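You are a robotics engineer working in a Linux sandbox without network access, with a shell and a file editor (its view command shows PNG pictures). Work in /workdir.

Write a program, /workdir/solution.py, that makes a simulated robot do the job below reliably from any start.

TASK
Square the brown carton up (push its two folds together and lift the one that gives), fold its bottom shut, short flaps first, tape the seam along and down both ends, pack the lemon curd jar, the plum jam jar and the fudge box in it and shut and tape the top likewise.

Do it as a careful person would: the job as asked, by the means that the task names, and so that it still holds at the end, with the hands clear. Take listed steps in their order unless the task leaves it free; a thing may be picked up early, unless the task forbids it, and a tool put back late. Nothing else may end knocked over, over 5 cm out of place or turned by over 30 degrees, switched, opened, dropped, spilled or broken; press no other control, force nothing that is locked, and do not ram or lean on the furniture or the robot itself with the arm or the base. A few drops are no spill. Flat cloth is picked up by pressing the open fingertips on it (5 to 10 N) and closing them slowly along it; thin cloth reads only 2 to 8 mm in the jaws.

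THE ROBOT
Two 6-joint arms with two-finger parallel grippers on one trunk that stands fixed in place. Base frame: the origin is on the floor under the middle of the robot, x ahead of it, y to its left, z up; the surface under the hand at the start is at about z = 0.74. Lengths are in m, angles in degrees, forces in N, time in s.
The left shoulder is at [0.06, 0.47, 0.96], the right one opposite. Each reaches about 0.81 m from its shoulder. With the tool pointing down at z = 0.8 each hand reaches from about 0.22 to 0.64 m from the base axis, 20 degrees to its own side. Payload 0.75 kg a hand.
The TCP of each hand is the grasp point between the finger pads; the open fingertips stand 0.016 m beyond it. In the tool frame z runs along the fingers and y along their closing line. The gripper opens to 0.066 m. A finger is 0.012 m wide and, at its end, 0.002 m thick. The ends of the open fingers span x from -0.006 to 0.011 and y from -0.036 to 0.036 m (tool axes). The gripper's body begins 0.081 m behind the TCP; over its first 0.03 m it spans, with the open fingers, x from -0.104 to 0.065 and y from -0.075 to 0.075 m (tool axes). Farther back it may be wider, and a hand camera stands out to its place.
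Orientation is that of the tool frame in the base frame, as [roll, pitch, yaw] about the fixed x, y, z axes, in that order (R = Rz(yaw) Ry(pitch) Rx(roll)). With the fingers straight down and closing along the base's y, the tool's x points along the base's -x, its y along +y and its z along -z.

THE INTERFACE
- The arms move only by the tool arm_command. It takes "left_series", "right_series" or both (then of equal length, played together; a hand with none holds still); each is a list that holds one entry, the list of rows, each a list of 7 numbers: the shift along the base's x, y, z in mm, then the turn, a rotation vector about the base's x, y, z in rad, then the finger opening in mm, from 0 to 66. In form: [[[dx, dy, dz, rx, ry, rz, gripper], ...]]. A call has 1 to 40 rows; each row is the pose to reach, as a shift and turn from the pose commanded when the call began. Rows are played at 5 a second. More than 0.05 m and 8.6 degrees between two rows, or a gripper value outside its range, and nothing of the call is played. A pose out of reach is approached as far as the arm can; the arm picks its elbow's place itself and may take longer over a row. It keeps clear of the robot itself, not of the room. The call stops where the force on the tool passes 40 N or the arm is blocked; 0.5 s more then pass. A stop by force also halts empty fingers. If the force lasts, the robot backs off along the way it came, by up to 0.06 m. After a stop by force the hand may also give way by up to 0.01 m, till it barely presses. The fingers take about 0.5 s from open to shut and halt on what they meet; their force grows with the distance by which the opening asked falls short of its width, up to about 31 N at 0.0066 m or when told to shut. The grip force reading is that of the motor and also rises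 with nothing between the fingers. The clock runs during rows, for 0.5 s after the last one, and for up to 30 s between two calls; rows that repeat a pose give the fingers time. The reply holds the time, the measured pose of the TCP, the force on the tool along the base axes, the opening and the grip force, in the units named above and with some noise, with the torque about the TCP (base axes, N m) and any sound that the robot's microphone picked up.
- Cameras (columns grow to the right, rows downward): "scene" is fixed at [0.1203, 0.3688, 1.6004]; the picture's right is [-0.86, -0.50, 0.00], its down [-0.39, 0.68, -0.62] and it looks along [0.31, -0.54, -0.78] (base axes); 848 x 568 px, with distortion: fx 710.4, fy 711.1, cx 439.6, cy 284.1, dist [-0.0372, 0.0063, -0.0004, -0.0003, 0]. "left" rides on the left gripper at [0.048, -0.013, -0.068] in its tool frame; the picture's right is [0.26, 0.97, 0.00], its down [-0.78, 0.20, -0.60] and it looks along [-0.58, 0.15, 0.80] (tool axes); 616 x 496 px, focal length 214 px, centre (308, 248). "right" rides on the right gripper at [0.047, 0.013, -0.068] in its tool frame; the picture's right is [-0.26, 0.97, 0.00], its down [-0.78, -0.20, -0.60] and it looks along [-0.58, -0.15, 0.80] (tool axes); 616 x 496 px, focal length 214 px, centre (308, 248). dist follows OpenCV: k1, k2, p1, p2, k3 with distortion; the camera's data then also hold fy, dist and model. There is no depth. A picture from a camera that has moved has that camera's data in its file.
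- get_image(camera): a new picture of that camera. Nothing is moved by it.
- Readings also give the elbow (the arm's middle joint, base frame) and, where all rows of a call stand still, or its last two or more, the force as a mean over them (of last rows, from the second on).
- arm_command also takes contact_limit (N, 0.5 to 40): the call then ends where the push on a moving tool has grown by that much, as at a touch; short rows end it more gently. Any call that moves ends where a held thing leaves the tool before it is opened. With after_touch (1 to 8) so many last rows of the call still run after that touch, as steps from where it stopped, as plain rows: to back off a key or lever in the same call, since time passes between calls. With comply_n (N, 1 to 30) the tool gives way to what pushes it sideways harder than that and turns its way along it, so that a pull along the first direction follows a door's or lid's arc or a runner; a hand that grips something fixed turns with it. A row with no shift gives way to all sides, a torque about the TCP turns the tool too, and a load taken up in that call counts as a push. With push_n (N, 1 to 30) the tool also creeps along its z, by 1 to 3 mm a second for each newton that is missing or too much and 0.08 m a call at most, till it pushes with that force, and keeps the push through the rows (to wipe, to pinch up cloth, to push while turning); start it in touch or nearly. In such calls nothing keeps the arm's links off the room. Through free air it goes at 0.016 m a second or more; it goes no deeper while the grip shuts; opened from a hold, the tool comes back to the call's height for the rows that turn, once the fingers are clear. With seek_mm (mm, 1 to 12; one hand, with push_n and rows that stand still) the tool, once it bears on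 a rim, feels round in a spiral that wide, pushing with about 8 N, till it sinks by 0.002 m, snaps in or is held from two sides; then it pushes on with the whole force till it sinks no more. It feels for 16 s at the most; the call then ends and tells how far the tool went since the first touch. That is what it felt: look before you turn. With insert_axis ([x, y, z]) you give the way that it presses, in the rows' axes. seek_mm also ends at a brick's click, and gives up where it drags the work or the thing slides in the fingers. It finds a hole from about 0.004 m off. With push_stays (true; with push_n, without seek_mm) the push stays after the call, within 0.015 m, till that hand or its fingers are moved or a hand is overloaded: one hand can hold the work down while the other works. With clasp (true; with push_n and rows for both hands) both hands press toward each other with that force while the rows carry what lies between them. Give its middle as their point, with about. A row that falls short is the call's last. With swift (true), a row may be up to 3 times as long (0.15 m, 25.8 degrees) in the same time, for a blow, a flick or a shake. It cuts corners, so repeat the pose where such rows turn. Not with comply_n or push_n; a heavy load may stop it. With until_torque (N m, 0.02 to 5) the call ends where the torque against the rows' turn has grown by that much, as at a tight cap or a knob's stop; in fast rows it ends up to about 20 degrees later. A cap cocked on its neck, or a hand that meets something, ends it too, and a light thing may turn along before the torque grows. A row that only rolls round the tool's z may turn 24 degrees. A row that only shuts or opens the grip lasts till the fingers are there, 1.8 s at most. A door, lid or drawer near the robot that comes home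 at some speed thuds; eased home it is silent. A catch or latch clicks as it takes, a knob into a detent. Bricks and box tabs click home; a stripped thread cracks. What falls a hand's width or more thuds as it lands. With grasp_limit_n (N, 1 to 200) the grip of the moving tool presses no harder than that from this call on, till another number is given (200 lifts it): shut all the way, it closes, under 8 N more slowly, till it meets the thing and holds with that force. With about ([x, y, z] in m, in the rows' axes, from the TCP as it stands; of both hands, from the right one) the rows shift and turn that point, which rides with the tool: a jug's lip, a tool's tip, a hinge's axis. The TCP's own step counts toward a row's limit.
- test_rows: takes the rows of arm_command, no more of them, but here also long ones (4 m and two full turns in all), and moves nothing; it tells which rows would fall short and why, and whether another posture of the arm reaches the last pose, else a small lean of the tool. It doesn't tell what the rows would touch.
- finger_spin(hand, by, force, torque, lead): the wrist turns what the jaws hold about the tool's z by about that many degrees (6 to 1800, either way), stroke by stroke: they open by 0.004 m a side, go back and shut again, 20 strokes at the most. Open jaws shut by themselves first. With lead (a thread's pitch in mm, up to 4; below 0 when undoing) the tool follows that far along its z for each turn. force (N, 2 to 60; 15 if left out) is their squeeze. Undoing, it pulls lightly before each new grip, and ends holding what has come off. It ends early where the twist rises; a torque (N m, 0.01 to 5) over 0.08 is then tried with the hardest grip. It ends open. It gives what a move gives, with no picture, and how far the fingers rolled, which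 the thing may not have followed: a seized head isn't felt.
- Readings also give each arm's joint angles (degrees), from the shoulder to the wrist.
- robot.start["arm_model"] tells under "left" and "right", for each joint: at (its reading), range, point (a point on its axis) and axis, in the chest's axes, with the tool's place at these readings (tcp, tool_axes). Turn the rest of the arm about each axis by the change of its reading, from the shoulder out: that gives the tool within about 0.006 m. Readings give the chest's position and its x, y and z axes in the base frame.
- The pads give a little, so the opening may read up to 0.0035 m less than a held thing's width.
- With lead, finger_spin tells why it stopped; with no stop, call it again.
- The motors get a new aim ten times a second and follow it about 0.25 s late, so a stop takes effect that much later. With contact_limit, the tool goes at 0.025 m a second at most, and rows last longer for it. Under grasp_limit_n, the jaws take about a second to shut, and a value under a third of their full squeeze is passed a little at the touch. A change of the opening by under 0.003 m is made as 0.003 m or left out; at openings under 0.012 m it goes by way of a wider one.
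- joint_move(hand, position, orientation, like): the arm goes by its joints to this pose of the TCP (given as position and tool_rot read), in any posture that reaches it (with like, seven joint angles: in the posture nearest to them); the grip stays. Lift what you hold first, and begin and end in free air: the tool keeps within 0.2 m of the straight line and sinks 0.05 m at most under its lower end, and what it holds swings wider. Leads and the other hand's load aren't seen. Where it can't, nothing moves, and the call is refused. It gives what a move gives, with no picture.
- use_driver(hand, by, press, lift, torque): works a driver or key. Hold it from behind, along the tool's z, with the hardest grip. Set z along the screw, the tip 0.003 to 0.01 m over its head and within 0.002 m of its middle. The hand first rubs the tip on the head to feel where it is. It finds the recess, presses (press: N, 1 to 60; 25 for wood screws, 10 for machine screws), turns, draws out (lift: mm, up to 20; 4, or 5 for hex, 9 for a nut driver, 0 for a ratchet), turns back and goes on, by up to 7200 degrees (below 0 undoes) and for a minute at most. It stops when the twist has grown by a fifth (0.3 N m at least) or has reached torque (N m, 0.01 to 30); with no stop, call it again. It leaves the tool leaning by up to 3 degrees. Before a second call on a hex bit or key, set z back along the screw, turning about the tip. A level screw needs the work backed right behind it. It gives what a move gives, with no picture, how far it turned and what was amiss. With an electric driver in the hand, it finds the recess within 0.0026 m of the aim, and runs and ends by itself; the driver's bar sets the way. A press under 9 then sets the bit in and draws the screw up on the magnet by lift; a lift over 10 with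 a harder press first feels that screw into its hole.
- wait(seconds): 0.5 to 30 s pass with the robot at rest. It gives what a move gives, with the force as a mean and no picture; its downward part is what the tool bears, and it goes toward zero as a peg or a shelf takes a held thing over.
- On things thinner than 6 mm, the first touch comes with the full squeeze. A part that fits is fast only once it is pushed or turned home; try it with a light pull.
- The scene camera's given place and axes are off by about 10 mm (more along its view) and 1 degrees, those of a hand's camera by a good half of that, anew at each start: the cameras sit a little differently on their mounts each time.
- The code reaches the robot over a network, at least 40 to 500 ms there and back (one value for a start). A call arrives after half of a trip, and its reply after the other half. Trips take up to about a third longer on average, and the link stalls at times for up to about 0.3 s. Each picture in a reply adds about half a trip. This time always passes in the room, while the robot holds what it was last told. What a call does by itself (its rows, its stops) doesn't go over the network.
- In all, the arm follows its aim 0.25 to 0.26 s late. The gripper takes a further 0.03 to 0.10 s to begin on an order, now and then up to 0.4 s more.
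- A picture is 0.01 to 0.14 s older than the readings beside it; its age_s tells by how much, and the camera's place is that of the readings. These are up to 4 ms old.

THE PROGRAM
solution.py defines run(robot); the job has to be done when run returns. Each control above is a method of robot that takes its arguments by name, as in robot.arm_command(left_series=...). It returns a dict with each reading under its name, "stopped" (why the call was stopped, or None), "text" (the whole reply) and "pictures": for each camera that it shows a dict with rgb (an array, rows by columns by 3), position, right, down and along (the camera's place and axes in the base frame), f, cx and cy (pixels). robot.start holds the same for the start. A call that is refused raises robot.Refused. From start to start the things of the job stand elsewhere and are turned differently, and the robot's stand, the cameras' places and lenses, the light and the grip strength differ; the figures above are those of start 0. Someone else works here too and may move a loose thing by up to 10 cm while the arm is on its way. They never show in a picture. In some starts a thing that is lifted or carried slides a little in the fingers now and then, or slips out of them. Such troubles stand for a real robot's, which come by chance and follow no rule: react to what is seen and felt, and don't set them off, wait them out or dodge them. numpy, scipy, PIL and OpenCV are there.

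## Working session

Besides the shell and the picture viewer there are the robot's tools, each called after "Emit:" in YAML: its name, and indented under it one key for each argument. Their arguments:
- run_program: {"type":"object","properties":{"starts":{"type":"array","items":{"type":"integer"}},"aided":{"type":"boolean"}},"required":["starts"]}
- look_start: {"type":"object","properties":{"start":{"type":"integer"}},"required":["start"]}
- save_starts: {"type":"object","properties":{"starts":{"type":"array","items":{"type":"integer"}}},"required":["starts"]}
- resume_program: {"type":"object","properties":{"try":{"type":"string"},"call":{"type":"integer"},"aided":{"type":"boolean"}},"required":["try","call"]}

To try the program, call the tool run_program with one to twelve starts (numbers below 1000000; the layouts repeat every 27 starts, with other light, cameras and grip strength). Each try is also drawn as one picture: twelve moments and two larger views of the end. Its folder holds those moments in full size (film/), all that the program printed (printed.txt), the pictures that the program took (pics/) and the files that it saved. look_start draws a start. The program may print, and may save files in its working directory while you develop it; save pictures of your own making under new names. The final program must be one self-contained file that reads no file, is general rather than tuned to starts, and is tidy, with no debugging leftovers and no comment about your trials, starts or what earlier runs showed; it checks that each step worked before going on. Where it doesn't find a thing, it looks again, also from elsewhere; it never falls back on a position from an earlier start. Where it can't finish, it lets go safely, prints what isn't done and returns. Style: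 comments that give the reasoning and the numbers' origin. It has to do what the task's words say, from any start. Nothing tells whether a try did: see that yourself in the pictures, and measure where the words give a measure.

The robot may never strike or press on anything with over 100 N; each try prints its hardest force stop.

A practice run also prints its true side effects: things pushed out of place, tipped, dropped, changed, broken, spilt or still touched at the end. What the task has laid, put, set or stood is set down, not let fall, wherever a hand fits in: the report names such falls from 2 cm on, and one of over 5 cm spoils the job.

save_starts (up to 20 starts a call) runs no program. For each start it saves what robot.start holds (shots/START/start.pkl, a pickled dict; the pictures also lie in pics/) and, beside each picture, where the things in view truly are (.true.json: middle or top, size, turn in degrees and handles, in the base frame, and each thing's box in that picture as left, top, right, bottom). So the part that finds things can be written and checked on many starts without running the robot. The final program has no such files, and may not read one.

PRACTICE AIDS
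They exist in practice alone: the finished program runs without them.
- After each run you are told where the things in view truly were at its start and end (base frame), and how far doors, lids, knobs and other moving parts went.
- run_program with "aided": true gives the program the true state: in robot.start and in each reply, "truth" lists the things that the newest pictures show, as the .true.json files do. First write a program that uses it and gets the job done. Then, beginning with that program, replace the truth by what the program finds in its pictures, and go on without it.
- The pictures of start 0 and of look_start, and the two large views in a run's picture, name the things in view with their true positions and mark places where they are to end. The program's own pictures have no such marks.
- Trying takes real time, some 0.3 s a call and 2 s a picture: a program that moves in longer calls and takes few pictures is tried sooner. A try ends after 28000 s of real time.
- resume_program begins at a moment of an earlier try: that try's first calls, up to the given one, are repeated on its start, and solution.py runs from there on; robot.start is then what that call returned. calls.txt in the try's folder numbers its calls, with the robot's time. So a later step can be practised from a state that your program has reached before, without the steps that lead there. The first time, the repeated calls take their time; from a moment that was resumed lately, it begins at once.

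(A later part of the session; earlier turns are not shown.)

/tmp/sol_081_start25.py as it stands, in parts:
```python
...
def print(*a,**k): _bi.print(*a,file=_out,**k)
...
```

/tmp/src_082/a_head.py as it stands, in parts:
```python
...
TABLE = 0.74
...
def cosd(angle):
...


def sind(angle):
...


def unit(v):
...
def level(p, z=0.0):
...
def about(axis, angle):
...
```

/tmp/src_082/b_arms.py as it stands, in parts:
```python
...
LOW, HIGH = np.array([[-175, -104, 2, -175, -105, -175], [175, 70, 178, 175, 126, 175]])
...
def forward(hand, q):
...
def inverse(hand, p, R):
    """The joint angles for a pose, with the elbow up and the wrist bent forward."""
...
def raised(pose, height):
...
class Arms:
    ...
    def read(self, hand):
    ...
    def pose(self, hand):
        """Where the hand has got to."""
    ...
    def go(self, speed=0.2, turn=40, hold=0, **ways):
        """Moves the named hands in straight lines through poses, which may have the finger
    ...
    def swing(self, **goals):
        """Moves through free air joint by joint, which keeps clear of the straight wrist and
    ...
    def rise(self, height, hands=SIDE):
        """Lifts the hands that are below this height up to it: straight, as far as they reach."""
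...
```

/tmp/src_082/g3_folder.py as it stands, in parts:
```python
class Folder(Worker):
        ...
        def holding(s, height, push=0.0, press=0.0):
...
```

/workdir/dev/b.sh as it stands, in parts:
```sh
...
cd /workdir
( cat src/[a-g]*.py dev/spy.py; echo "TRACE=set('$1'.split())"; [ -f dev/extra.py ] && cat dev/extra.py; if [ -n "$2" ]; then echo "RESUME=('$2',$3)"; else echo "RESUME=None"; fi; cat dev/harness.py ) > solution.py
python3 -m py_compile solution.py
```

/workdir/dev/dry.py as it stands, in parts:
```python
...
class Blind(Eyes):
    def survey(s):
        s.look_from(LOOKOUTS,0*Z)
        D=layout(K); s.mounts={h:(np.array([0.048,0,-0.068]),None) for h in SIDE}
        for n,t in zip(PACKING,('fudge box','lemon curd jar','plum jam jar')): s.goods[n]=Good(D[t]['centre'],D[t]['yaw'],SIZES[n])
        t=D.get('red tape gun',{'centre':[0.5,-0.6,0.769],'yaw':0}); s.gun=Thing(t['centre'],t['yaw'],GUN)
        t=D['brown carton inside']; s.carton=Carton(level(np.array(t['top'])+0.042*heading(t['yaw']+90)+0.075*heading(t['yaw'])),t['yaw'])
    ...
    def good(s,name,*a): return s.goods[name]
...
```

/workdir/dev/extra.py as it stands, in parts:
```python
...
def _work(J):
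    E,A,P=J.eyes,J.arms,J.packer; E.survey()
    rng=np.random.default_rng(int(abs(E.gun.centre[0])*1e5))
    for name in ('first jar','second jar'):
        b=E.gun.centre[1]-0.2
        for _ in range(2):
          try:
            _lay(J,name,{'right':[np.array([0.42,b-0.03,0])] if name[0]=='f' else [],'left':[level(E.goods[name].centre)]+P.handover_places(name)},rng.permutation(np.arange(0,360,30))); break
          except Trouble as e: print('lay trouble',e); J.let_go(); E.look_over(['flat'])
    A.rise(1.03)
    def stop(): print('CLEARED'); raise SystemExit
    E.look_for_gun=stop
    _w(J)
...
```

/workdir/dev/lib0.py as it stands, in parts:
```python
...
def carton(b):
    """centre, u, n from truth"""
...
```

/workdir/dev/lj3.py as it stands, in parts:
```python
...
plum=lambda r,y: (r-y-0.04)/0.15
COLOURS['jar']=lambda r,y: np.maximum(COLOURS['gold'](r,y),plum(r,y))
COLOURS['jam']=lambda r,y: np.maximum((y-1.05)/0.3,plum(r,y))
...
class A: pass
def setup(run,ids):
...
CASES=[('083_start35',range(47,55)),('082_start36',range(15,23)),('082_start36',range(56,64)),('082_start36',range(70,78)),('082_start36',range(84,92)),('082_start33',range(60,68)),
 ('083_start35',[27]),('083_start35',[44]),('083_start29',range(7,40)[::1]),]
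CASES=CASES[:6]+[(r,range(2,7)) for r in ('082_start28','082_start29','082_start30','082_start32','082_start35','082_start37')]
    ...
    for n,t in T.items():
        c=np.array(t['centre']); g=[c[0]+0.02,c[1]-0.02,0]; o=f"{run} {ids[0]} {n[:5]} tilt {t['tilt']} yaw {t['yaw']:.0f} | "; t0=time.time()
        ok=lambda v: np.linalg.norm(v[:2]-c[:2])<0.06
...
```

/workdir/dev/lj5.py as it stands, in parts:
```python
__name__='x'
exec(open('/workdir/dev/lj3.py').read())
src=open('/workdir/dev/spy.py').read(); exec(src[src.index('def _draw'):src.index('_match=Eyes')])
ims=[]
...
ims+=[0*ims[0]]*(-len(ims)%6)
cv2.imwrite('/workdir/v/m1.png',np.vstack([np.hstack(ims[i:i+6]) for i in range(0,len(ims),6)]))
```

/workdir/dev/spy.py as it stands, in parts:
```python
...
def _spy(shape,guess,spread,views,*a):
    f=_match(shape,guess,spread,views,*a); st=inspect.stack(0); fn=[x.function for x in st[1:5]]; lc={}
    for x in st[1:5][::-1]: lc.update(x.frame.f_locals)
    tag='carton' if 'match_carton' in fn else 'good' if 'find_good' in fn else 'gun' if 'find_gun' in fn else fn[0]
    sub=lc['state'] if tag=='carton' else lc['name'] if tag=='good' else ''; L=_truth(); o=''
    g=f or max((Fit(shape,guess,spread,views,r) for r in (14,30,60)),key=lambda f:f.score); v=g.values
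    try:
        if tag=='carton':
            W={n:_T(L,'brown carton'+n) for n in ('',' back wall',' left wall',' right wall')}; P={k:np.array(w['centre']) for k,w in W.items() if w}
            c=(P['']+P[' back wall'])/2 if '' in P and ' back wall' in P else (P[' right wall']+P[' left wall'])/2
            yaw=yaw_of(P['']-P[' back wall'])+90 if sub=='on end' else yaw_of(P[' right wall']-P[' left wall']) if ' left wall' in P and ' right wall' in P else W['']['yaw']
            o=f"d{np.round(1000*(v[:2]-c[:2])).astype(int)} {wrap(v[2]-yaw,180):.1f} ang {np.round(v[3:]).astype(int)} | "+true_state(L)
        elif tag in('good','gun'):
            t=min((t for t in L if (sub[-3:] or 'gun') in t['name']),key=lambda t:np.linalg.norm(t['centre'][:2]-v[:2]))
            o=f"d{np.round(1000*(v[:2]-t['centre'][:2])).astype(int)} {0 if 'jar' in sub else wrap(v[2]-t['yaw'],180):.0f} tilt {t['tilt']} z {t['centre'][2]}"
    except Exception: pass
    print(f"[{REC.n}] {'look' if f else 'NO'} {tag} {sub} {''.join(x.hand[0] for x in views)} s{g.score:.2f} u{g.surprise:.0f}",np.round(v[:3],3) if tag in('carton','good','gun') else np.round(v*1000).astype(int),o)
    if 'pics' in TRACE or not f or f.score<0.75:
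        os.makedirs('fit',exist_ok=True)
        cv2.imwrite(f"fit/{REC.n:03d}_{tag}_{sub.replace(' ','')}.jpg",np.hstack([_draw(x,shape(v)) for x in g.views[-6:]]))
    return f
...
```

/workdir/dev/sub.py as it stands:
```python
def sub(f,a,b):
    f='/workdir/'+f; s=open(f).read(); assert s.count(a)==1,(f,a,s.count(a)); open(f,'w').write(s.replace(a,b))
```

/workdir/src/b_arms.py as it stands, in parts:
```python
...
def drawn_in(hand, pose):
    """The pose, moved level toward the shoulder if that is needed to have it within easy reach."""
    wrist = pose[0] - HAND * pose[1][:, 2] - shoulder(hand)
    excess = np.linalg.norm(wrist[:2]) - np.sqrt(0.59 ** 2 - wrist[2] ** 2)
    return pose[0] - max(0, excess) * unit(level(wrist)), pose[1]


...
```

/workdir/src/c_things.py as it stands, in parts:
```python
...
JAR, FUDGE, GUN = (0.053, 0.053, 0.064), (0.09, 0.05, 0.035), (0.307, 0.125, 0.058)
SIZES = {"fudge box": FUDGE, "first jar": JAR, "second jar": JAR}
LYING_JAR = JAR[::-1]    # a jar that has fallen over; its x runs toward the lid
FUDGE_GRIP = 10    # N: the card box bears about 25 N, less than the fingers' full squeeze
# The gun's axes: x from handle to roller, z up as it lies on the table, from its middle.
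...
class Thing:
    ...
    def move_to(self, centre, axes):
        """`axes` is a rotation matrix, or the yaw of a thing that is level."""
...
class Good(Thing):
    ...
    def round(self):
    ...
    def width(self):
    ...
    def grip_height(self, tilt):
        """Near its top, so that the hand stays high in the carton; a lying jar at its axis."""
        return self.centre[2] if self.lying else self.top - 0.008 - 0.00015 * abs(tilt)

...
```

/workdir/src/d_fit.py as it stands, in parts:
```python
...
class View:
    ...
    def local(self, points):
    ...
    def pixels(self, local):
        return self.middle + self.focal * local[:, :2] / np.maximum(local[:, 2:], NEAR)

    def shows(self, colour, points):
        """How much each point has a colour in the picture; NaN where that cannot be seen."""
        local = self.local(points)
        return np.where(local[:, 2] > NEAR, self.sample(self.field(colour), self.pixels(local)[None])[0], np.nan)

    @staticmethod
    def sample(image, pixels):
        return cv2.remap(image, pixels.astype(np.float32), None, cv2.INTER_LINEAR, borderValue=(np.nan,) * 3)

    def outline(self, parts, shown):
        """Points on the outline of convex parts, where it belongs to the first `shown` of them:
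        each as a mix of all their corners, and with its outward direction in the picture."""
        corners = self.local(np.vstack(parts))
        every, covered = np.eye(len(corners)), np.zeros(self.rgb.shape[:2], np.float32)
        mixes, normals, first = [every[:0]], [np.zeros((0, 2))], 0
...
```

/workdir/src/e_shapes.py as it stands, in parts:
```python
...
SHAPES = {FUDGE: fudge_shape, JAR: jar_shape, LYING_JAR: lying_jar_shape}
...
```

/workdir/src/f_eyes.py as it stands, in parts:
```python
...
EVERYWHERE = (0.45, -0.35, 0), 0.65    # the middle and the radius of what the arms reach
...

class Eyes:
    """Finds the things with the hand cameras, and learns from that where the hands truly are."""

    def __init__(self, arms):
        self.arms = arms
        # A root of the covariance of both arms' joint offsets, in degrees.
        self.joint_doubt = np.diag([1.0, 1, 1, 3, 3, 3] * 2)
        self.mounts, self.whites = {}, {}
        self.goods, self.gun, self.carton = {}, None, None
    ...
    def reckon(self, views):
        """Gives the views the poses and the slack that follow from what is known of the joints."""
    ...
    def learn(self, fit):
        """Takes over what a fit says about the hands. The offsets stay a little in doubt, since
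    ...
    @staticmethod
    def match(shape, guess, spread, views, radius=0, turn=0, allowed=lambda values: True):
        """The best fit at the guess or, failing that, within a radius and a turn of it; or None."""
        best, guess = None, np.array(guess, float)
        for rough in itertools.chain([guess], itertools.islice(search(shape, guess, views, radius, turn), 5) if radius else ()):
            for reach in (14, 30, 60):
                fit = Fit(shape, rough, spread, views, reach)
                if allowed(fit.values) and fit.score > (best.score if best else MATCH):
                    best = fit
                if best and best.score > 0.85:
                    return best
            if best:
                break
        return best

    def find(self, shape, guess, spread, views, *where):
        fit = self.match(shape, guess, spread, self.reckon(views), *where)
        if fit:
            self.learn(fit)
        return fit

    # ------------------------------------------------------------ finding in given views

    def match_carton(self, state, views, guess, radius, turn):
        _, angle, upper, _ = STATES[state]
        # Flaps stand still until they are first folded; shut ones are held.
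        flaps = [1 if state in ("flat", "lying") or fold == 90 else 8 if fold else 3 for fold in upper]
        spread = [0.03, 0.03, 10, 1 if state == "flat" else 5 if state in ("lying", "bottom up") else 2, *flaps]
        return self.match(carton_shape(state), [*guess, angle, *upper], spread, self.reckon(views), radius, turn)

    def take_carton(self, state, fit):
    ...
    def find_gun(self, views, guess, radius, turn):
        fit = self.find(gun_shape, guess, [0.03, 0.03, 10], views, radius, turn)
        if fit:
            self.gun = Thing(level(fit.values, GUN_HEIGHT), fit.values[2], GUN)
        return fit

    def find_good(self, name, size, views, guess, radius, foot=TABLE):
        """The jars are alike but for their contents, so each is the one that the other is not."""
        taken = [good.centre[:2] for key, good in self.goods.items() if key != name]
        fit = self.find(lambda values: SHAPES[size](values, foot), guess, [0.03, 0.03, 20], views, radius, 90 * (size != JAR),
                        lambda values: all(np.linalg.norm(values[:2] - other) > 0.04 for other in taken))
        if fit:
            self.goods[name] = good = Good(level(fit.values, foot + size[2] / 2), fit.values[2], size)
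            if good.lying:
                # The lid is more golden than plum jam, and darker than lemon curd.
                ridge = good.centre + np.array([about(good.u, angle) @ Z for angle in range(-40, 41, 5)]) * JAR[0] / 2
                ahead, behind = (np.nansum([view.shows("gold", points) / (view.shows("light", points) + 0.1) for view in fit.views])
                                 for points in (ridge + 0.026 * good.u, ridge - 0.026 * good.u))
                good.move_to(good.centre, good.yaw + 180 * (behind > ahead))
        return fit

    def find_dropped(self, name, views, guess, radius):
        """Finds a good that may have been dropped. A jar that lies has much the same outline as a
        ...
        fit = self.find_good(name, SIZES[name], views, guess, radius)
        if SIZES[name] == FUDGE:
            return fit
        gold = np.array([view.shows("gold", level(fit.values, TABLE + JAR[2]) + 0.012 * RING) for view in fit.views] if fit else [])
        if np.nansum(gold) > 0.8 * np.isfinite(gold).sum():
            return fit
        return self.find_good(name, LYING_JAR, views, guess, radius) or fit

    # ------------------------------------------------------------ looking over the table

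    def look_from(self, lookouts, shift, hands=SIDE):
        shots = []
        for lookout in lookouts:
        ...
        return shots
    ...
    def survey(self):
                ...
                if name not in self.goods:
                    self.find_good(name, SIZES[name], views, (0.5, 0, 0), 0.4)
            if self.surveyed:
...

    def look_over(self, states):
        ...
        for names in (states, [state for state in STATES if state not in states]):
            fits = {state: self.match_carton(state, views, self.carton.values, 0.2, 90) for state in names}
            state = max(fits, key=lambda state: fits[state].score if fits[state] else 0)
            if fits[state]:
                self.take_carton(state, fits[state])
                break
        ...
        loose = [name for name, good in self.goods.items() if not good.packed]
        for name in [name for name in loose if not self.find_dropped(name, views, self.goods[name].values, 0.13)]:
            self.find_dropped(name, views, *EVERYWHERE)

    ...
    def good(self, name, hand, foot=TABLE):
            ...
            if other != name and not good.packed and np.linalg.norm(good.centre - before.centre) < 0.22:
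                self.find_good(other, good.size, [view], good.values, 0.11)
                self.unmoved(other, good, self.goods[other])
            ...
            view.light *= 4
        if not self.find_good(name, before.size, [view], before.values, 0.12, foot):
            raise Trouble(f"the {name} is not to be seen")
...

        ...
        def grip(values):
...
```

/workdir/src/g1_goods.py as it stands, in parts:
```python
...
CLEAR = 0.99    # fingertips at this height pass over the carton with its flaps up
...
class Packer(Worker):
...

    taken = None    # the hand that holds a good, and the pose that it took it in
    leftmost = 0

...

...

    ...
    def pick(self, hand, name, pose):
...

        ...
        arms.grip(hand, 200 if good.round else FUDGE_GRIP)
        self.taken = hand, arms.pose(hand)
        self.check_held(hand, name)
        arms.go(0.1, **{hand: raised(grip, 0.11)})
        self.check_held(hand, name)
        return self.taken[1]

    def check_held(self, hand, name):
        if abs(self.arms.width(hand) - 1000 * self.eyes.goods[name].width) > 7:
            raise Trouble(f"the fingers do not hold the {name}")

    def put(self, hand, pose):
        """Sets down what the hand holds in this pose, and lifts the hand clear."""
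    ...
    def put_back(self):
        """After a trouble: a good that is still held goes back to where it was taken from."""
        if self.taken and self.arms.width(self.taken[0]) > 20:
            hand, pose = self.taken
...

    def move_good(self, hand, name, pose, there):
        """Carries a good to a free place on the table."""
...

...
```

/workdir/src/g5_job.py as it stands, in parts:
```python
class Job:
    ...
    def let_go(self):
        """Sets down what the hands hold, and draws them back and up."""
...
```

```bash
cd /workdir; cat > /tmp/ed.py <<'E'
exec(open('dev/sub.py').read())
s=open('src/f_eyes.py').read(); a=s.index('    def find_good('); b=s.index('    # ------------------------------------------------------------ looking over')
s=s[:a]+'''    def find_good(self, name, sizes, views, guess, radius, foot=TABLE):
        """Finds a good that has one of these sizes along its axes, that is, stands or lies. The jars
        are alike but for their contents, so each is the one that the other is not."""
        taken = [good.centre[:2] for key, good in self.goods.items() if key != name]
        size, fit = likeliest({size: self.match(
            lambda values: SHAPES[size](values, foot), guess, [0.03, 0.03, 20], self.reckon(views), radius, 90 * (size != JAR),
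            lambda values: all(np.linalg.norm(values[:2] - other) > 0.04 for other in taken), len(sizes) > 1) for size in sizes})
        if not fit:
            return None
        self.goods[name] = good = Good(level(fit.values, foot + size[2] / 2), fit.values[2], size)
        if good.lying:
            # Its outline is too soft to learn from. The lid is more golden than plum jam, and darker than lemon curd.
            ridge = good.centre + np.array([about(good.u, angle) @ Z for angle in range(-40, 41, 5)]) * JAR[0] / 2
            ahead, behind = (np.nansum([view.shows("gold", points) / (view.shows("light", points) + 0.1) for view in fit.views])
                             for points in (ridge + 0.026 * good.u, ridge - 0.026 * good.u))
            good.move_to(good.centre, good.yaw + 180 * (behind > ahead))
        else:
            self.learn(fit)
        return fit

'''+s[b:]
a=s.index('    def find(self, shape'); b=s.index('    # ------------------------------------------------------------ finding in given')
s=s[:a]+s[b:]
open('src/f_eyes.py','w').write(s)
sub('src/f_eyes.py','''        fit = self.find(gun_shape, guess, [0.03, 0.03, 10], views, radius, turn)
        if fit:
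''','''        fit = self.match(gun_shape, guess, [0.03, 0.03, 10], self.reckon(views), radius, turn)
        if fit:
            self.learn(fit)
''')
sub('src/f_eyes.py','''allowed=lambda values: True):
        """The best fit at the guess or, failing that, within a radius and a turn of it; or None."""''','''allowed=lambda values: True, thorough=False):
        """The best fit at the guess or, failing that, within a radius and a turn of it; or None.
        A thorough search is not content with a fit that is only fair."""''')
sub('src/f_eyes.py','''            if best:
                break''','''            if best and not thorough:
                break''')
sub('src/f_eyes.py','''class Eyes:''','''def likeliest(fits):
    """The key and the fit with the best score, of fits that may be None."""
    return max(fits.items(), key=lambda item: item[1].score if item[1] else 0)


class Eyes:''')
sub('src/f_eyes.py','''            fits = {state: self.match_carton(state, views, self.carton.values, 0.2, 90) for state in names}
            state = max(fits, key=lambda state: fits[state].score if fits[state] else 0)
            if fits[state]:
                self.take_carton(state, fits[state])''','''            state, fit = likeliest({state: self.match_carton(state, views, self.carton.values, 0.2, 90) for state in names})
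            if fit:
                self.take_carton(state, fit)''')
sub('src/f_eyes.py','self.find_good(name, SIZES[name], views, (0.5, 0, 0), 0.4)','self.find_good(name, SIZES[name][:1], views, (0.5, 0, 0), 0.4)')
sub('src/f_eyes.py','self.find_dropped(name, views, self.goods[name].values, 0.13)','self.find_good(name, SIZES[name], views, self.goods[name].values, 0.13)')
sub('src/f_eyes.py','self.find_dropped(name, views, *EVERYWHERE)','self.find_good(name, SIZES[name], views, *EVERYWHERE)')
sub('src/f_eyes.py','self.find_good(other, good.size,','self.find_good(other, [good.size],')
sub('src/f_eyes.py','self.find_good(name, before.size,','self.find_good(name, [before.size],')
sub('src/c_things.py','''SIZES = {"fudge box": FUDGE, "first jar": JAR, "second jar": JAR}
''','')
sub('src/c_things.py','''FUDGE_GRIP = 10''','''SIZES = {"fudge box": [FUDGE], "first jar": [JAR, LYING_JAR], "second jar": [JAR, LYING_JAR]}
FUDGE_GRIP = 10''')
sub('src/c_things.py','''a lying jar at its axis."""
        return self.centre[2] if''','''a lying jar just over its axis."""
        return self.centre[2] + 0.003 if''')
sub('src/b_arms.py','''    """The pose, moved level toward the shoulder if that is needed to have it within easy reach."""
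''','''    """The pose, moved level toward the shoulder and with the wrist less bent, if that is needed
    to have it within easy reach."""
''')
sub('src/b_arms.py','''    return pose[0] - max(0, excess) * unit(level(wrist)), pose[1]''','''    q = inverse(hand, pose[0] - max(0, excess) * unit(level(wrist)), pose[1])
    q[5] = min(q[5], HIGH[4] - 8)
    return forward(hand, q)''')
sub('src/g1_goods.py','''        self.taken = hand, arms.pose(hand)
        self.check_held(hand, name)
        arms.go(0.1, **{hand: raised(grip, 0.11)})
        self.check_held(hand, name)
        return self.taken[1]

    def check_held(self, hand, name):
        if abs(self.arms.width(hand) - 1000 * self.eyes.goods[name].width) > 7:
''','''        self.taken = hand, name, arms.pose(hand)
        self.check_held(hand, name)
        arms.go(0.1, **{hand: raised(grip, 0.11)})
        self.check_held(hand, name)
        return self.taken[2]

    def holds(self, hand, name):
        return abs(self.arms.width(hand) - 1000 * self.eyes.goods[name].width) < 7

    def check_held(self, hand, name):
        if not self.holds(hand, name):
''')
s=open('src/g1_goods.py').read(); a=s.index('        if self.taken and self.arms.width'); b=s.index('    def move_good')
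s=s[:a]+'''        if not self.taken:
            return
        arms, (hand, name, pose) = self.arms, self.taken
        arms.grip(hand, arms.holding[hand])    # fingers that have just lost it are still closing
        if self.holds(hand, name):
            if np.linalg.norm(level(arms.pose(hand)[0] - pose[0])) > 0.02:
                arms.rise(CLEAR, [hand])
                arms.swing(**{hand: (level(pose[0], CLEAR), pose[1])})
                self.put(hand, pose)
            else:
                arms.go(0.06, **{hand: pose})
        self.taken = None

'''+s[b:]
open('src/g1_goods.py','w').write(s)
sub('src/g1_goods.py','the hand that holds a good, and the pose that it took it in','the hand that holds a good, its name, and the pose that the hand took it in')
sub('dev/dry.py','SIZES[n]','SIZES[n][0]')
sub('dev/spy.py',"sub=lc['state'] if tag=='carton' else lc['name'] if tag=='good' else ''","sub=lc['state'] if tag=='carton' else 'LY '*(lc['size']==LYING_JAR)+lc['name'] if tag=='good' else ''")
sub('dev/extra.py',"    A.rise(1.03)\n","")
sub('dev/extra.py',"    def stop()","    J.let_go()\n    def stop()")
E
python3 /tmp/ed.py; cat > dev/lj6.py <<'E'
__name__='x'
exec(open('/workdir/dev/lj3.py').read().replace("COLOURS['jar']=","_="))
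CASES+=[('084_start2',range(44,52)),('084_start2',range(58,66)),('084_start2',range(72,80)),('084_start5',range(42,50)),('084_start5',range(56,64)),('084_start5',range(70,78)),('084_start5',range(140,148)),('084_start5',range(211,219)),('084_start9',range(45,53))]
for run,ids in CASES:
    E,V,T=setup(run,ids); E.learn=lambda f:None; o=f'{run} {ids[0]} '
    for n,t in T.items():
        c=np.array(t['centre']); E.goods={k:Good(u['centre'],0,JAR) for k,u in T.items() if k!=n}; t0=time.time()
        f=E.find_good('first jar',[JAR,LYING_JAR],V,[c[0]+0.05,c[1]-0.04,30],0.13)
        g=E.goods.get('first jar')
        o+=f"| {n[:4]} tilt {t['tilt']} {t['yaw']:.0f} "+(f"{'LY' if g.lying else 'up'} s{f.score:.2f} d{np.round(1000*(g.centre-c)[:2])} yaw {g.yaw:.0f} {time.time()-t0:.0f}s " if f else 'NO ')
    print(o,flush=True)
E
python3 dev/lj2.py 084_start2 084_start5 084_start9 >/dev/null 2>&1;  python3 dev/lj6.py; grep LAID runs/084_start[259]/out.txt
```

```text
083_start35 47 | lemo tilt 90 -179 LY s0.85 d[-2. -4.] yaw 91 2s | plum tilt 90 -91 LY s0.84 d[-3.  5.] yaw 179 3s 
082_start36 15 | lemo tilt 0 -19 up s0.90 d[10. -4.] yaw 30 2s | plum tilt 0 -75 up s0.92 d[15. -9.] yaw 30 2s 
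082_start36 56 | lemo tilt 90 -102 LY s0.87 d[13. -7.] yaw -12 2s | plum tilt 0 149 up s0.90 d[ -1. -10.] yaw 30 2s 
082_start36 70 | lemo tilt 90 -102 LY s0.89 d[13. -6.] yaw -13 2s | plum tilt 0 149 up s0.91 d[-2. -9.] yaw 30 2s 
082_start36 84 | lemo tilt 90 -102 LY s0.87 d[12. -1.] yaw -13 3s | plum tilt 0 149 up s0.91 d[ -1. -10.] yaw 30 2s 
082_start33 60 | lemo tilt 0 60 up s0.94 d[16. -7.] yaw 30 2s | plum tilt 0 135 up s0.90 d[ 6. -5.] yaw 30 3s 
082_start28 2 | lemo tilt 0 56 up s0.85 d[  7. -10.] yaw 30 1s | plum tilt 0 -2 up s0.89 d[ 17. -16.] yaw 30 1s 
082_start29 2 | lemo tilt 0 -86 up s0.91 d[7. 8.] yaw 30 1s | plum tilt 0 -6 up s0.84 d[7. 4.] yaw 30 3s 
082_start30 2 | lemo tilt 0 -82 up s0.85 d[13. 14.] yaw 30 2s | plum tilt 0 -117 up s0.90 d[17. 12.] yaw 30 2s 
082_start32 2 | lemo tilt 0 63 up s0.91 d[ 9. 14.] yaw 30 2s | plum tilt 0 133 up s0.91 d[20.  7.] yaw 30 2s 
082_start35 2 | lemo tilt 0 -168 up s0.88 d[ 1. -2.] yaw 30 2s | plum tilt 0 180 up s0.90 d[ 3. -0.] yaw 30 2s 
082_start37 2 | lemo tilt 0 -110 up s0.93 d[17.  6.] yaw 30 2s | plum tilt 0 36 up s0.87 d[12.  4.] yaw 30 2s 
084_start2 44 | lemo tilt 90 -91 LY s0.94 d[11. 13.] yaw 180 2s | plum tilt 90 0 LY s0.73 d[12. -6.] yaw 92 3s 
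084_start2 58 | lemo tilt 90 -91 LY s0.92 d[ 6. 11.] yaw 180 2s | plum tilt 90 0 LY s0.70 d[14. -7.] yaw 92 3s 
084_start2 72 | lemo tilt 90 -91 LY s0.93 d[12. 11.] yaw 179 2s | plum tilt 90 0 LY s0.74 d[14. -6.] yaw 91 3s 
084_start5 42 | lemo tilt 90 -121 LY s0.88 d[15. 14.] yaw -29 2s | plum tilt 90 87 LY s0.79 d[10. 21.] yaw 177 4s 
084_start5 56 | lemo tilt 90 -121 LY s0.89 d[13. 17.] yaw -31 2s | plum tilt 90 87 LY s0.80 d[10. 21.] yaw 176 4s 
084_start5 70 | lemo tilt 90 -121 LY s0.91 d[15. 20.] yaw -30 2s | plum tilt 90 87 LY s0.78 d[11. 21.] yaw 177 4s 
084_start5 140 | lemo tilt 90 -126 LY s0.88 d[14. 18.] yaw -35 2s | plum tilt 90 87 LY s0.77 d[12. 20.] yaw 177 4s 
084_start5 211 | lemo tilt 0 -165 up s0.94 d[18. -3.] yaw 30 2s | plum tilt 90 87 LY s0.78 d[10. 20.] yaw 177 4s 
084_start9 45 | lemo tilt 90 -31 LY s0.81 d[ 9. -4.] yaw 59 4s | plum tilt 90 2 LY s0.77 d[  2. -12.] yaw 89 3s 
runs/084_start2/out.txt:LAID first jar right [ 0.42  -0.829  0.   ] 90 45
runs/084_start2/out.txt:LAID second jar left [ 0.33  -0.055  0.   ] 180 45
runs/084_start5/out.txt:LAID first jar left [0.615 0.097 0.   ] 180 45
runs/084_start5/out.txt:LAID second jar left [0.361 0.136 0.   ] 150 45
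runs/084_start9/out.txt:LAID first jar right [ 0.42  -0.781  0.   ] 90 45
runs/084_start9/out.txt:LAID second jar left [0.352 0.051 0.   ] 60 45
```

```bash
cd /workdir; cat > dev/lj7.py <<'E'
__name__='x'
exec(open('/workdir/dev/lj3.py').read().replace("COLOURS['jar']=","_="))
ims=[]
for run,k,yaw in [('084_start5',k,148) for k in (108,110,131,149,151,166,168)]+[('084_start9',75,60),('083_start35',57,90),('083_start35',63,90),('082_start36',66,-12),('082_start36',136,-12)]+[('084_start5',range(42,50),148),('084_start5',range(140,148),148),('084_start2',range(44,52),180),('083_start35',range(47,55),90),('082_start36',range(56,64),-12),('084_start9',range(45,53),60)]:
    E,V,T=setup(run,[k] if np.isscalar(k) else k); c=np.array(T['lemon curd jar']['centre'])
    f=E.match(lying_jar_shape,[*c[:2],yaw],[0.03,0.03,20],V)
    if not f: print(run,k,'no'); continue
    g=Good(level(f.values,TABLE+0.0265),f.values[2],LYING_JAR)
    ridge=g.centre+np.array([about(g.u,a)@Z for a in range(-40,41,2)])*JAR[0]/2; o=f'{run} {k if np.isscalar(k) else "far"} '
    for what in ('gold','light','rib'):
        o+=' | '+what
        for a in (0.028,0.024,-0.024,-0.028):
            L=np.array([v.shows('gold' if what=='gold' else 'light',ridge+a*g.u)+0*v.shows('gold',ridge+a*g.u) for v in f.views])
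            if what=='rib': L=np.abs(np.diff(np.log(L),axis=1))*10
            o+=' %.2f'%np.nanmean(L)
    print(o)
    for v in f.views:
        px=v.pixels(v.local(g.centre[None]))[0].astype(int); w=int(0.05*v.focal/v.local(g.centre[None])[0,2])
        if w>0 and 0<px[0]<616 and 0<px[1]<496 and len(ims)<16:
            im=cv2.copyMakeBorder(v.rgb[:,:,::-1].astype(np.uint8),200,200,200,200,0)[px[1]+200-w:px[1]+200+w,px[0]+200-w:px[0]+200+w]; ims.append(cv2.resize(im,(170,170)))
ims+=[0*ims[0]]*(-len(ims)%8)
cv2.imwrite('/workdir/v/m1.png',np.vstack([np.hstack(ims[i:i+8]) for i in range(0,len(ims),8)]))
E
python3 dev/lj7.py 2>&1 | grep -v Warn
```

```text
  o+=' %.2f'%np.nanmean(L)
084_start5 108  | gold 0.82 0.83 0.88 0.87 | light 0.63 0.64 0.58 0.58 | rib 0.53 0.65 0.04 0.04
084_start5 110  | gold 0.58 0.81 0.67 0.61 | light 0.49 0.47 0.44 0.44 | rib 0.43 0.55 0.07 0.05
084_start5 131  | gold 0.98 0.98 1.00 0.95 | light 0.93 1.16 1.19 1.17 | rib 0.66 0.13 0.09 0.09
084_start5 149  | gold 0.90 0.95 1.00 0.99 | light 1.00 1.04 1.16 1.15 | rib 0.92 0.21 0.10 0.09
084_start5 151  | gold 0.84 0.91 1.00 0.99 | light 0.98 1.00 1.11 1.11 | rib 0.88 0.22 0.09 0.09
084_start5 166  | gold 0.78 0.94 0.99 0.96 | light 0.95 1.09 1.04 1.05 | rib 1.10 0.20 0.10 0.09
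084_start5 168  | gold 0.84 0.89 0.99 0.97 | light 1.02 1.11 1.17 1.17 | rib 0.83 0.25 0.12 0.12
084_start9 75  | gold 0.98 0.99 0.87 0.94 | light 0.71 0.71 1.22 1.21 | rib 0.31 0.35 0.17 0.09
083_start35 57  | gold 0.90 0.89 1.00 1.00 | light 0.85 0.87 1.10 1.10 | rib 0.90 0.47 0.10 0.10
083_start35 63  | gold 0.81 0.81 1.00 1.00 | light 0.94 0.95 1.13 1.16 | rib 0.99 1.01 0.13 0.12
082_start36 66  | gold 0.99 0.99 0.57 nan | light 0.56 0.56 0.76 nan | rib 0.27 0.42 0.44 nan
082_start36 136  | gold 0.87 0.92 0.77 0.69 | light 0.55 0.54 0.90 0.90 | rib 0.30 0.43 0.16 0.16
084_start5 far  | gold 0.83 0.83 0.99 0.99 | light 1.03 1.04 1.15 1.12 | rib 0.51 0.27 0.08 0.09
084_start5 far  | gold 0.88 0.83 0.96 0.93 | light 1.02 1.14 1.06 1.05 | rib 0.51 0.21 0.08 0.08
084_start2 far  | gold 0.86 0.85 0.93 0.90 | light 0.71 0.82 1.07 1.02 | rib 0.14 0.12 0.07 0.07
083_start35 far  | gold 0.93 0.90 0.91 0.72 | light 0.82 0.94 1.18 1.14 | rib 0.31 0.25 0.08 0.07
082_start36 far  | gold 0.73 1.00 0.76 0.87 | light 0.69 0.72 1.15 1.18 | rib 0.10 0.13 0.09 0.13
084_start9 far  | gold 0.69 0.90 0.95 0.94 | light 0.74 0.74 1.22 1.24 | rib 0.15 0.15 0.06 0.08
```

View /workdir/v/m1.png

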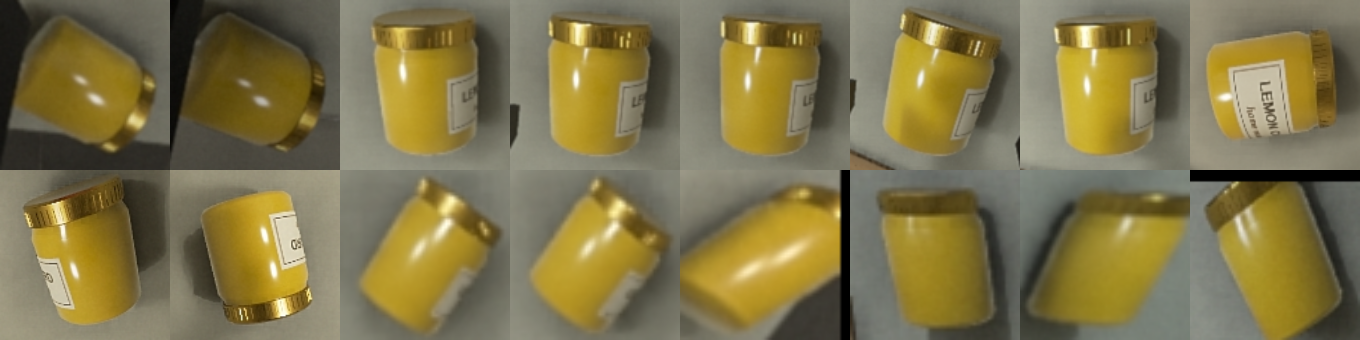

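```bash
cd /workdir; cat > /tmp/ed.py <<'E'
exec(open('dev/sub.py').read())
s=open('src/f_eyes.py').read(); a=s.index('        if good.lying:\n            # Its outline'); b=s.index('        else:\n            self.learn(fit)')
s=s[:a]+'''        if good.lying:    # its outline is too soft to learn from
            ahead, behind = (sum(view.ribs(good, end) for view in fit.views) for end in (1, -1))
            good.move_to(good.centre, good.yaw + 180 * (behind > ahead))
'''+s[b:]
open('src/f_eyes.py','w').write(s)
sub('src/d_fit.py','''    @staticmethod
    def sample(''','''    def ribs(self, jar, end):
        """How much one end of a lying jar looks like its lid, which is golden and, unlike lemon
        curd, uneven in brightness round its side."""
        arc = np.array([cosd(angle) * Z + sind(angle) * jar.n for angle in range(-40, 41, 2)]) * JAR[0] / 2
        points = jar.centre + end * 0.027 * jar.u + arc
        return np.nansum(self.shows("gold", points[1:]) * np.abs(np.diff(np.log(self.shows("light", points) + 0.1))))

    @staticmethod
    def sample(''')
E
python3 /tmp/ed.py; python3 dev/lj6.py | grep LY | cut -c1-150; python3 dev/dry.py all | grep -v "is taped" | cut -c1-200 | tail -12; bash dev/b.sh none
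```

```text
083_start35 47 | lemo tilt 90 -179 LY s0.85 d[-2. -4.] yaw 91 2s | plum tilt 90 -91 LY s0.84 d[-3.  5.] yaw 179 3s 
082_start36 56 | lemo tilt 90 -102 LY s0.87 d[13. -7.] yaw 168 2s | plum tilt 0 149 up s0.90 d[ -1. -10.] yaw 30 2s 
082_start36 70 | lemo tilt 90 -102 LY s0.89 d[13. -6.] yaw 167 2s | plum tilt 0 149 up s0.91 d[-2. -9.] yaw 30 2s 
082_start36 84 | lemo tilt 90 -102 LY s0.87 d[12. -1.] yaw 167 2s | plum tilt 0 149 up s0.91 d[ -1. -10.] yaw 30 2s 
084_start2 44 | lemo tilt 90 -91 LY s0.94 d[11. 13.] yaw 180 2s | plum tilt 90 0 LY s0.73 d[12. -6.] yaw 92 3s 
084_start2 58 | lemo tilt 90 -91 LY s0.92 d[ 6. 11.] yaw 180 2s | plum tilt 90 0 LY s0.70 d[14. -7.] yaw 92 4s 
084_start2 72 | lemo tilt 90 -91 LY s0.93 d[12. 11.] yaw 179 2s | plum tilt 90 0 LY s0.74 d[14. -6.] yaw 91 3s 
084_start5 42 | lemo tilt 90 -121 LY s0.88 d[15. 14.] yaw 151 2s | plum tilt 90 87 LY s0.79 d[10. 21.] yaw 177 3s 
084_start5 56 | lemo tilt 90 -121 LY s0.89 d[13. 17.] yaw 149 2s | plum tilt 90 87 LY s0.80 d[10. 21.] yaw 176 4s 
084_start5 70 | lemo tilt 90 -121 LY s0.91 d[15. 20.] yaw 150 2s | plum tilt 90 87 LY s0.78 d[11. 21.] yaw 177 3s 
084_start5 140 | lemo tilt 90 -126 LY s0.88 d[14. 18.] yaw 145 2s | plum tilt 90 87 LY s0.77 d[12. 20.] yaw 177 3s 
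084_start5 211 | lemo tilt 0 -165 up s0.94 d[18. -3.] yaw 30 2s | plum tilt 90 87 LY s0.78 d[10. 20.] yaw 177 3s 
084_start9 45 | lemo tilt 90 -31 LY s0.81 d[ 9. -4.] yaw 59 4s | plum tilt 90 2 LY s0.77 d[  2. -12.] yaw 89 3s 
7 705; <8 right fudge box off 0.030 tilt 45 to [ 0.36 -0.8 ]>
25 666; <26 left fudge box off 0.015 tilt 40 to [0.33  0.108]>
26 745; 
r pick:1149<move_good:1206 q2 [(8, 4)]
r pick:1154<move_good:1206 q2 [(8, 4)]
l pick:1149<move_good:1206 q2 [(26, 5)]
l pick:1154<move_good:1206 q2 [(26, 5)]
```

Emit:
run_program:
  starts: [1,2,5,10]
  aided: true

```text
start 1: the program ran to its end; ended at 290 s after 172 calls; force stops 0; side effects: none; picture: runs/085_start1/film.png
truly, at the start (base frame, m): brown carton middle [0.43, -0.069, 0.742], turned -94.0 degrees; lemon curd jar middle [0.292, 0.128, 0.772], turned 56.0 degrees; brown carton inside top [0.388, -0.065, 0.818], turned -94.0 degrees; plum jam jar middle [0.575, 0.067, 0.772], turned -2.0 degrees; fudge box middle [0.52, 0.192, 0.757], turned 19.0 degrees; brown carton back bottom flap middle [0.333, -0.212, 0.751], turned to 0.0 degrees (shut 90.0, open 0.0); brown carton front bottom flap middle [0.344, -0.062, 0.742], turned to 0.0 degrees (shut 90.0, open 0.0); brown carton back wall middle [0.419, -0.218, 0.751], turned to 178.0 degrees (shut 90.0, open 0.0); brown carton left bottom flap middle [0.35, -0.032, 0.748], turned to 0.0 degrees (shut 90.0, open 0.0); brown carton left wall middle [0.432, -0.039, 0.748], turned to 2.0 degrees (shut 90.0, open 0.0); brown carton back top flap middle [0.505, -0.225, 0.751], turned to 0.0 degrees (shut 90.0, open 0.0); brown carton front top flap middle [0.516, -0.075, 0.742], turned to 0.0 degrees (shut 90.0,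 open 0.0); brown carton left top flap middle [0.515, -0.045, 0.748], turned to 0.0 degrees (shut 90.0, open 0.0); red tape gun middle [0.464, -0.499, 0.769], turned 31.0 degrees
truly, at the end (base frame, m): brown carton middle [0.43, -0.069, 0.742], turned -94.0 degrees; lemon curd jar middle [0.377, -0.799, 0.772], turned -140.0 degrees; brown carton inside top [0.388, -0.065, 0.818], turned -94.0 degrees; plum jam jar middle [0.483, -0.688, 0.772], turned 112.0 degrees; fudge box middle [0.368, -0.689, 0.757], turned 16.0 degrees; red tape gun middle [0.464, -0.499, 0.769], turned 31.0 degrees
truly, parts that move: brown carton back bottom flap turns from 90 (shut) to 0 (open) degrees: 0 at the start, 0 to 0 on the way, 0 at the end; brown carton front bottom flap turns from 90 (shut) to 0 (open) degrees: 0 at the start, 0 to 0 on the way, 0 at the end; brown carton back wall turns from 90 (shut) to 0 (open) degrees: 178 at the start, 178 to 178 on the way, 178 at the end; brown carton left bottom flap turns from 90 (shut) to 0 (open) degrees: 0 at the start, 0 to 0 on the way, 0 at the end; brown carton left wall turns from 90 (shut) to 0 (open) degrees: 2 at the start, 2 to 2 on the way, 2 at the end; brown carton back top flap turns from 90 (shut) to 0 (open) degrees: 0 at the start, 0 to 0 on the way, 0 at the end; brown carton front top flap turns from 90 (shut) to 0 (open) degrees: 0 at the start, 0 to 0 on the way, 0 at the end; brown carton left top flap turns from 90 (shut) to 0 (open) degrees: 0 at the start, 0 to 0 on the way, 0 at the end

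start 2: the program ran to its end; ended at 266 s after 150 calls; force stops 0; side effects: none; picture: runs/085_start2/film.png
truly, at the start (base frame, m): brown carton middle [0.448, -0.247, 0.742], turned -100.0 degrees; lemon curd jar middle [0.333, 0.067, 0.772], turned -86.0 degrees; brown carton inside top [0.407, -0.24, 0.818], turned -100.0 degrees; plum jam jar middle [0.444, 0.003, 0.772], turned -6.0 degrees; fudge box middle [0.425, 0.104, 0.757], turned -56.0 degrees; brown carton back bottom flap middle [0.338, -0.38, 0.751], turned to 0.0 degrees (shut 90.0, open 0.0); brown carton back wall middle [0.423, -0.395, 0.751], turned to 178.0 degrees (shut 90.0, open 0.0); brown carton right bottom flap middle [0.336, -0.41, 0.744], turned to -0.0 degrees (shut 90.0, open 0.0); brown carton front bottom flap middle [0.363, -0.232, 0.742], turned to 0.0 degrees (shut 90.0, open 0.0); brown carton left bottom flap middle [0.372, -0.203, 0.748], turned to 0.0 degrees (shut 90.0, open 0.0); brown carton left wall middle [0.454, -0.217, 0.748], turned to 2.0 degrees (shut 90.0, open 0.0); brown carton back top flap middle [0.508, -0.41, 0.751], turned to 0.0 degrees (shut 90.0, open 0.0); brown carton front top flap middle [0.533, -0.262, 0.742], turned to 0.0 degrees (shut 90.0, open 0.0); brown carton left top flap middle [0.535, -0.232, 0.748], turned to 0.0 degrees (shut 90.0, open 0.0); red tape gun middle [0.479, -0.612, 0.769], turned -5.0 degrees
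truly, at the end (base frame, m): brown carton middle [0.448, -0.247, 0.742], turned -100.0 degrees; lemon curd jar middle [0.359, -0.915, 0.772], turned 26.0 degrees; brown carton inside top [0.407, -0.24, 0.818], turned -100.0 degrees; plum jam jar middle [0.47, -0.808, 0.772], turned -2.0 degrees; fudge box middle [0.361, -0.806, 0.757], turned 180.0 degrees; red tape gun middle [0.479, -0.612, 0.769], turned -5.0 degrees; brown carton right bottom flap middle [0.336, -0.41, 0.744], turned to -0.0 degrees (shut 90.0, open 0.0); brown carton back wall middle [0.423, -0.395, 0.751], turned to 178.0 degrees (shut 90.0, open 0.0); brown carton back top flap middle [0.508, -0.41, 0.751], turned to 0.0 degrees (shut 90.0, open 0.0); brown carton back bottom flap middle [0.338, -0.38, 0.751], turned to 0.0 degrees (shut 90.0, open 0.0)
truly, parts that move: brown carton back bottom flap turns from 90 (shut) to 0 (open) degrees: 0 at the start, 0 to 0 on the way, 0 at the end; brown carton back wall turns from 90 (shut) to 0 (open) degrees: 178 at the start, 178 to 178 on the way, 178 at the end; brown carton right bottom flap turns from 90 (shut) to 0 (open) degrees: -0 at the start, -0 to -0 on the way, -0 at the end; brown carton front bottom flap turns from 90 (shut) to 0 (open) degrees: 0 at the start, 0 to 0 on the way, 0 at the end; brown carton left bottom flap turns from 90 (shut) to 0 (open) degrees: 0 at the start, 0 to 0 on the way, 0 at the end; brown carton left wall turns from 90 (shut) to 0 (open) degrees: 2 at the start, 2 to 2 on the way, 2 at the end; brown carton back top flap turns from 90 (shut) to 0 (open) degrees: 0 at the start, 0 to 0 on the way, 0 at the end; brown carton front top flap turns from 90 (shut) to 0 (open) degrees: 0 at the start, 0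 to 0 on the way, 0 at the end

start 5: the program ran to its end; ended at 282 s after 179 calls; force stops 0; side effects: none; picture: runs/085_start5/film.png
truly, at the start (base frame, m): brown carton middle [0.428, -0.176, 0.742], turned -57.0 degrees; lemon curd jar middle [0.35, 0.118, 0.772], turned 63.0 degrees; brown carton inside top [0.392, -0.199, 0.818], turned -57.0 degrees; plum jam jar middle [0.597, 0.083, 0.772], turned 133.0 degrees; fudge box middle [0.328, 0.008, 0.757], turned 115.0 degrees; brown carton left top flap middle [0.481, -0.106, 0.748], turned to 0.0 degrees (shut 90.0, open 0.0); brown carton left wall middle [0.411, -0.151, 0.748], turned to 2.0 degrees (shut 90.0, open 0.0); brown carton back bottom flap middle [0.436, -0.349, 0.751], turned to 0.0 degrees (shut 90.0, open 0.0); brown carton front top flap middle [0.5, -0.129, 0.742], turned to 0.0 degrees (shut 90.0, open 0.0); brown carton left bottom flap middle [0.342, -0.195, 0.748], turned to 0.0 degrees (shut 90.0, open 0.0); brown carton back wall middle [0.509, -0.302, 0.751], turned to 178.0 degrees (shut 90.0, open 0.0); brown carton front bottom flap middle [0.355, -0.223, 0.742], turned to 0.0 degrees (shut 90.0, open 0.0); brown carton right wall middle [0.525, -0.328, 0.744], turned to 2.0 degrees (shut 90.0, open 0.0); brown carton back top flap middle [0.581, -0.255, 0.751], turned to 0.0 degrees (shut 90.0, open 0.0); red tape gun middle [0.46, -0.53, 0.769], turned 28.0 degrees; brown carton right top flap middle [0.594, -0.283, 0.744], turned to -0.0 degrees (shut 90.0, open 0.0)
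truly, at the end (base frame, m): brown carton middle [0.428, -0.176, 0.742], turned -57.0 degrees; lemon curd jar middle [0.452, -0.717, 0.772], turned 166.0 degrees; brown carton inside top [0.392, -0.199, 0.818], turned -57.0 degrees; plum jam jar middle [0.339, -0.712, 0.772], turned -64.0 degrees; fudge box middle [0.349, -0.829, 0.757], turned -1.0 degrees; red tape gun middle [0.46, -0.53, 0.769], turned 28.0 degrees; brown carton back bottom flap middle [0.436, -0.349, 0.751], turned to 0.0 degrees (shut 90.0, open 0.0)
truly, parts that move: brown carton left top flap turns from 90 (shut) to 0 (open) degrees: 0 at the start, 0 to 0 on the way, 0 at the end; brown carton left wall turns from 90 (shut) to 0 (open) degrees: 2 at the start, 2 to 2 on the way, 2 at the end; brown carton back bottom flap turns from 90 (shut) to 0 (open) degrees: 0 at the start, 0 to 0 on the way, 0 at the end; brown carton front top flap turns from 90 (shut) to 0 (open) degrees: 0 at the start, 0 to 0 on the way, 0 at the end; brown carton left bottom flap turns from 90 (shut) to 0 (open) degrees: 0 at the start, 0 to 0 on the way, 0 at the end; brown carton back wall turns from 90 (shut) to 0 (open) degrees: 178 at the start, 178 to 178 on the way, 178 at the end; brown carton front bottom flap turns from 90 (shut) to 0 (open) degrees: 0 at the start, 0 to 0 on the way, 0 at the end; brown carton right wall turns from 90 (shut) to 0 (open) degrees: 2 at the start, 2 to 2 on the way, 2 at the end

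start 10: the program ran to its end; ended at 270 s after 182 calls; force stops 0; side effects: none; picture: runs/085_start10/film.png
truly, at the start (base frame, m): brown carton middle [0.302, -0.083, 0.742], turned -58.0 degrees; lemon curd jar middle [0.454, 0.232, 0.772], turned -110.0 degrees; brown carton inside top [0.267, -0.106, 0.818], turned -58.0 degrees; plum jam jar middle [0.328, 0.16, 0.772], turned 36.0 degrees; fudge box middle [0.504, 0.11, 0.757], turned 46.0 degrees; brown carton left wall middle [0.286, -0.058, 0.748], turned to 2.0 degrees (shut 90.0, open 0.0); brown carton left top flap middle [0.356, -0.014, 0.748], turned to 0.0 degrees (shut 90.0, open 0.0); brown carton front top flap middle [0.375, -0.037, 0.742], turned to 0.0 degrees (shut 90.0, open 0.0); brown carton left bottom flap middle [0.216, -0.102, 0.748], turned to 0.0 degrees (shut 90.0, open 0.0); brown carton back wall middle [0.382, -0.21, 0.751], turned to 178.0 degrees (shut 90.0, open 0.0); brown carton front bottom flap middle [0.229, -0.13, 0.742], turned to 0.0 degrees (shut 90.0, open 0.0); brown carton back top flap middle [0.455, -0.164, 0.751], turned to 0.0 degrees (shut 90.0, open 0.0); brown carton back bottom flap middle [0.309, -0.256, 0.751], turned to 0.0 degrees (shut 90.0, open 0.0); brown carton right wall middle [0.398, -0.236, 0.744], turned to 2.0 degrees (shut 90.0, open 0.0); brown carton right top flap middle [0.468, -0.192, 0.744], turned to -0.0 degrees (shut 90.0, open 0.0); brown carton right bottom flap middle [0.329, -0.28, 0.744], turned to -0.0 degrees (shut 90.0, open 0.0)
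truly, at the end (base frame, m): lemon curd jar middle [0.349, -0.694, 0.772], turned 126.0 degrees; brown carton inside top [0.267, -0.106, 0.818], turned -58.0 degrees; plum jam jar middle [0.462, -0.695, 0.772], turned -160.0 degrees; fudge box middle [0.355, -0.811, 0.757], turned -105.0 degrees; red tape gun middle [0.413, -0.504, 0.769], turned 3.0 degrees; brown carton right bottom flap middle [0.329, -0.28, 0.744], turned to -0.0 degrees (shut 90.0, open 0.0)
truly, parts that move: brown carton left wall turns from 90 (shut) to 0 (open) degrees: 2 at the start, 2 to 2 on the way, 2 at the end; brown carton left top flap turns from 90 (shut) to 0 (open) degrees: 0 at the start, 0 to 0 on the way, 0 at the end; brown carton front top flap turns from 90 (shut) to 0 (open) degrees: 0 at the start, 0 to 0 on the way, 0 at the end; brown carton left bottom flap turns from 90 (shut) to 0 (open) degrees: 0 at the start, 0 to 0 on the way, 0 at the end; brown carton back wall turns from 90 (shut) to 0 (open) degrees: 178 at the start, 178 to 178 on the way, 178 at the end; brown carton front bottom flap turns from 90 (shut) to 0 (open) degrees: 0 at the start, 0 to 0 on the way, 0 at the end; brown carton back top flap turns from 90 (shut) to 0 (open) degrees: 0 at the start, 0 to 0 on the way, 0 at the end; brown carton back bottom flap turns from 90 (shut) to 0 (open) degrees: 0 at the start, 0 to 0 on the way, 0 at the end
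```

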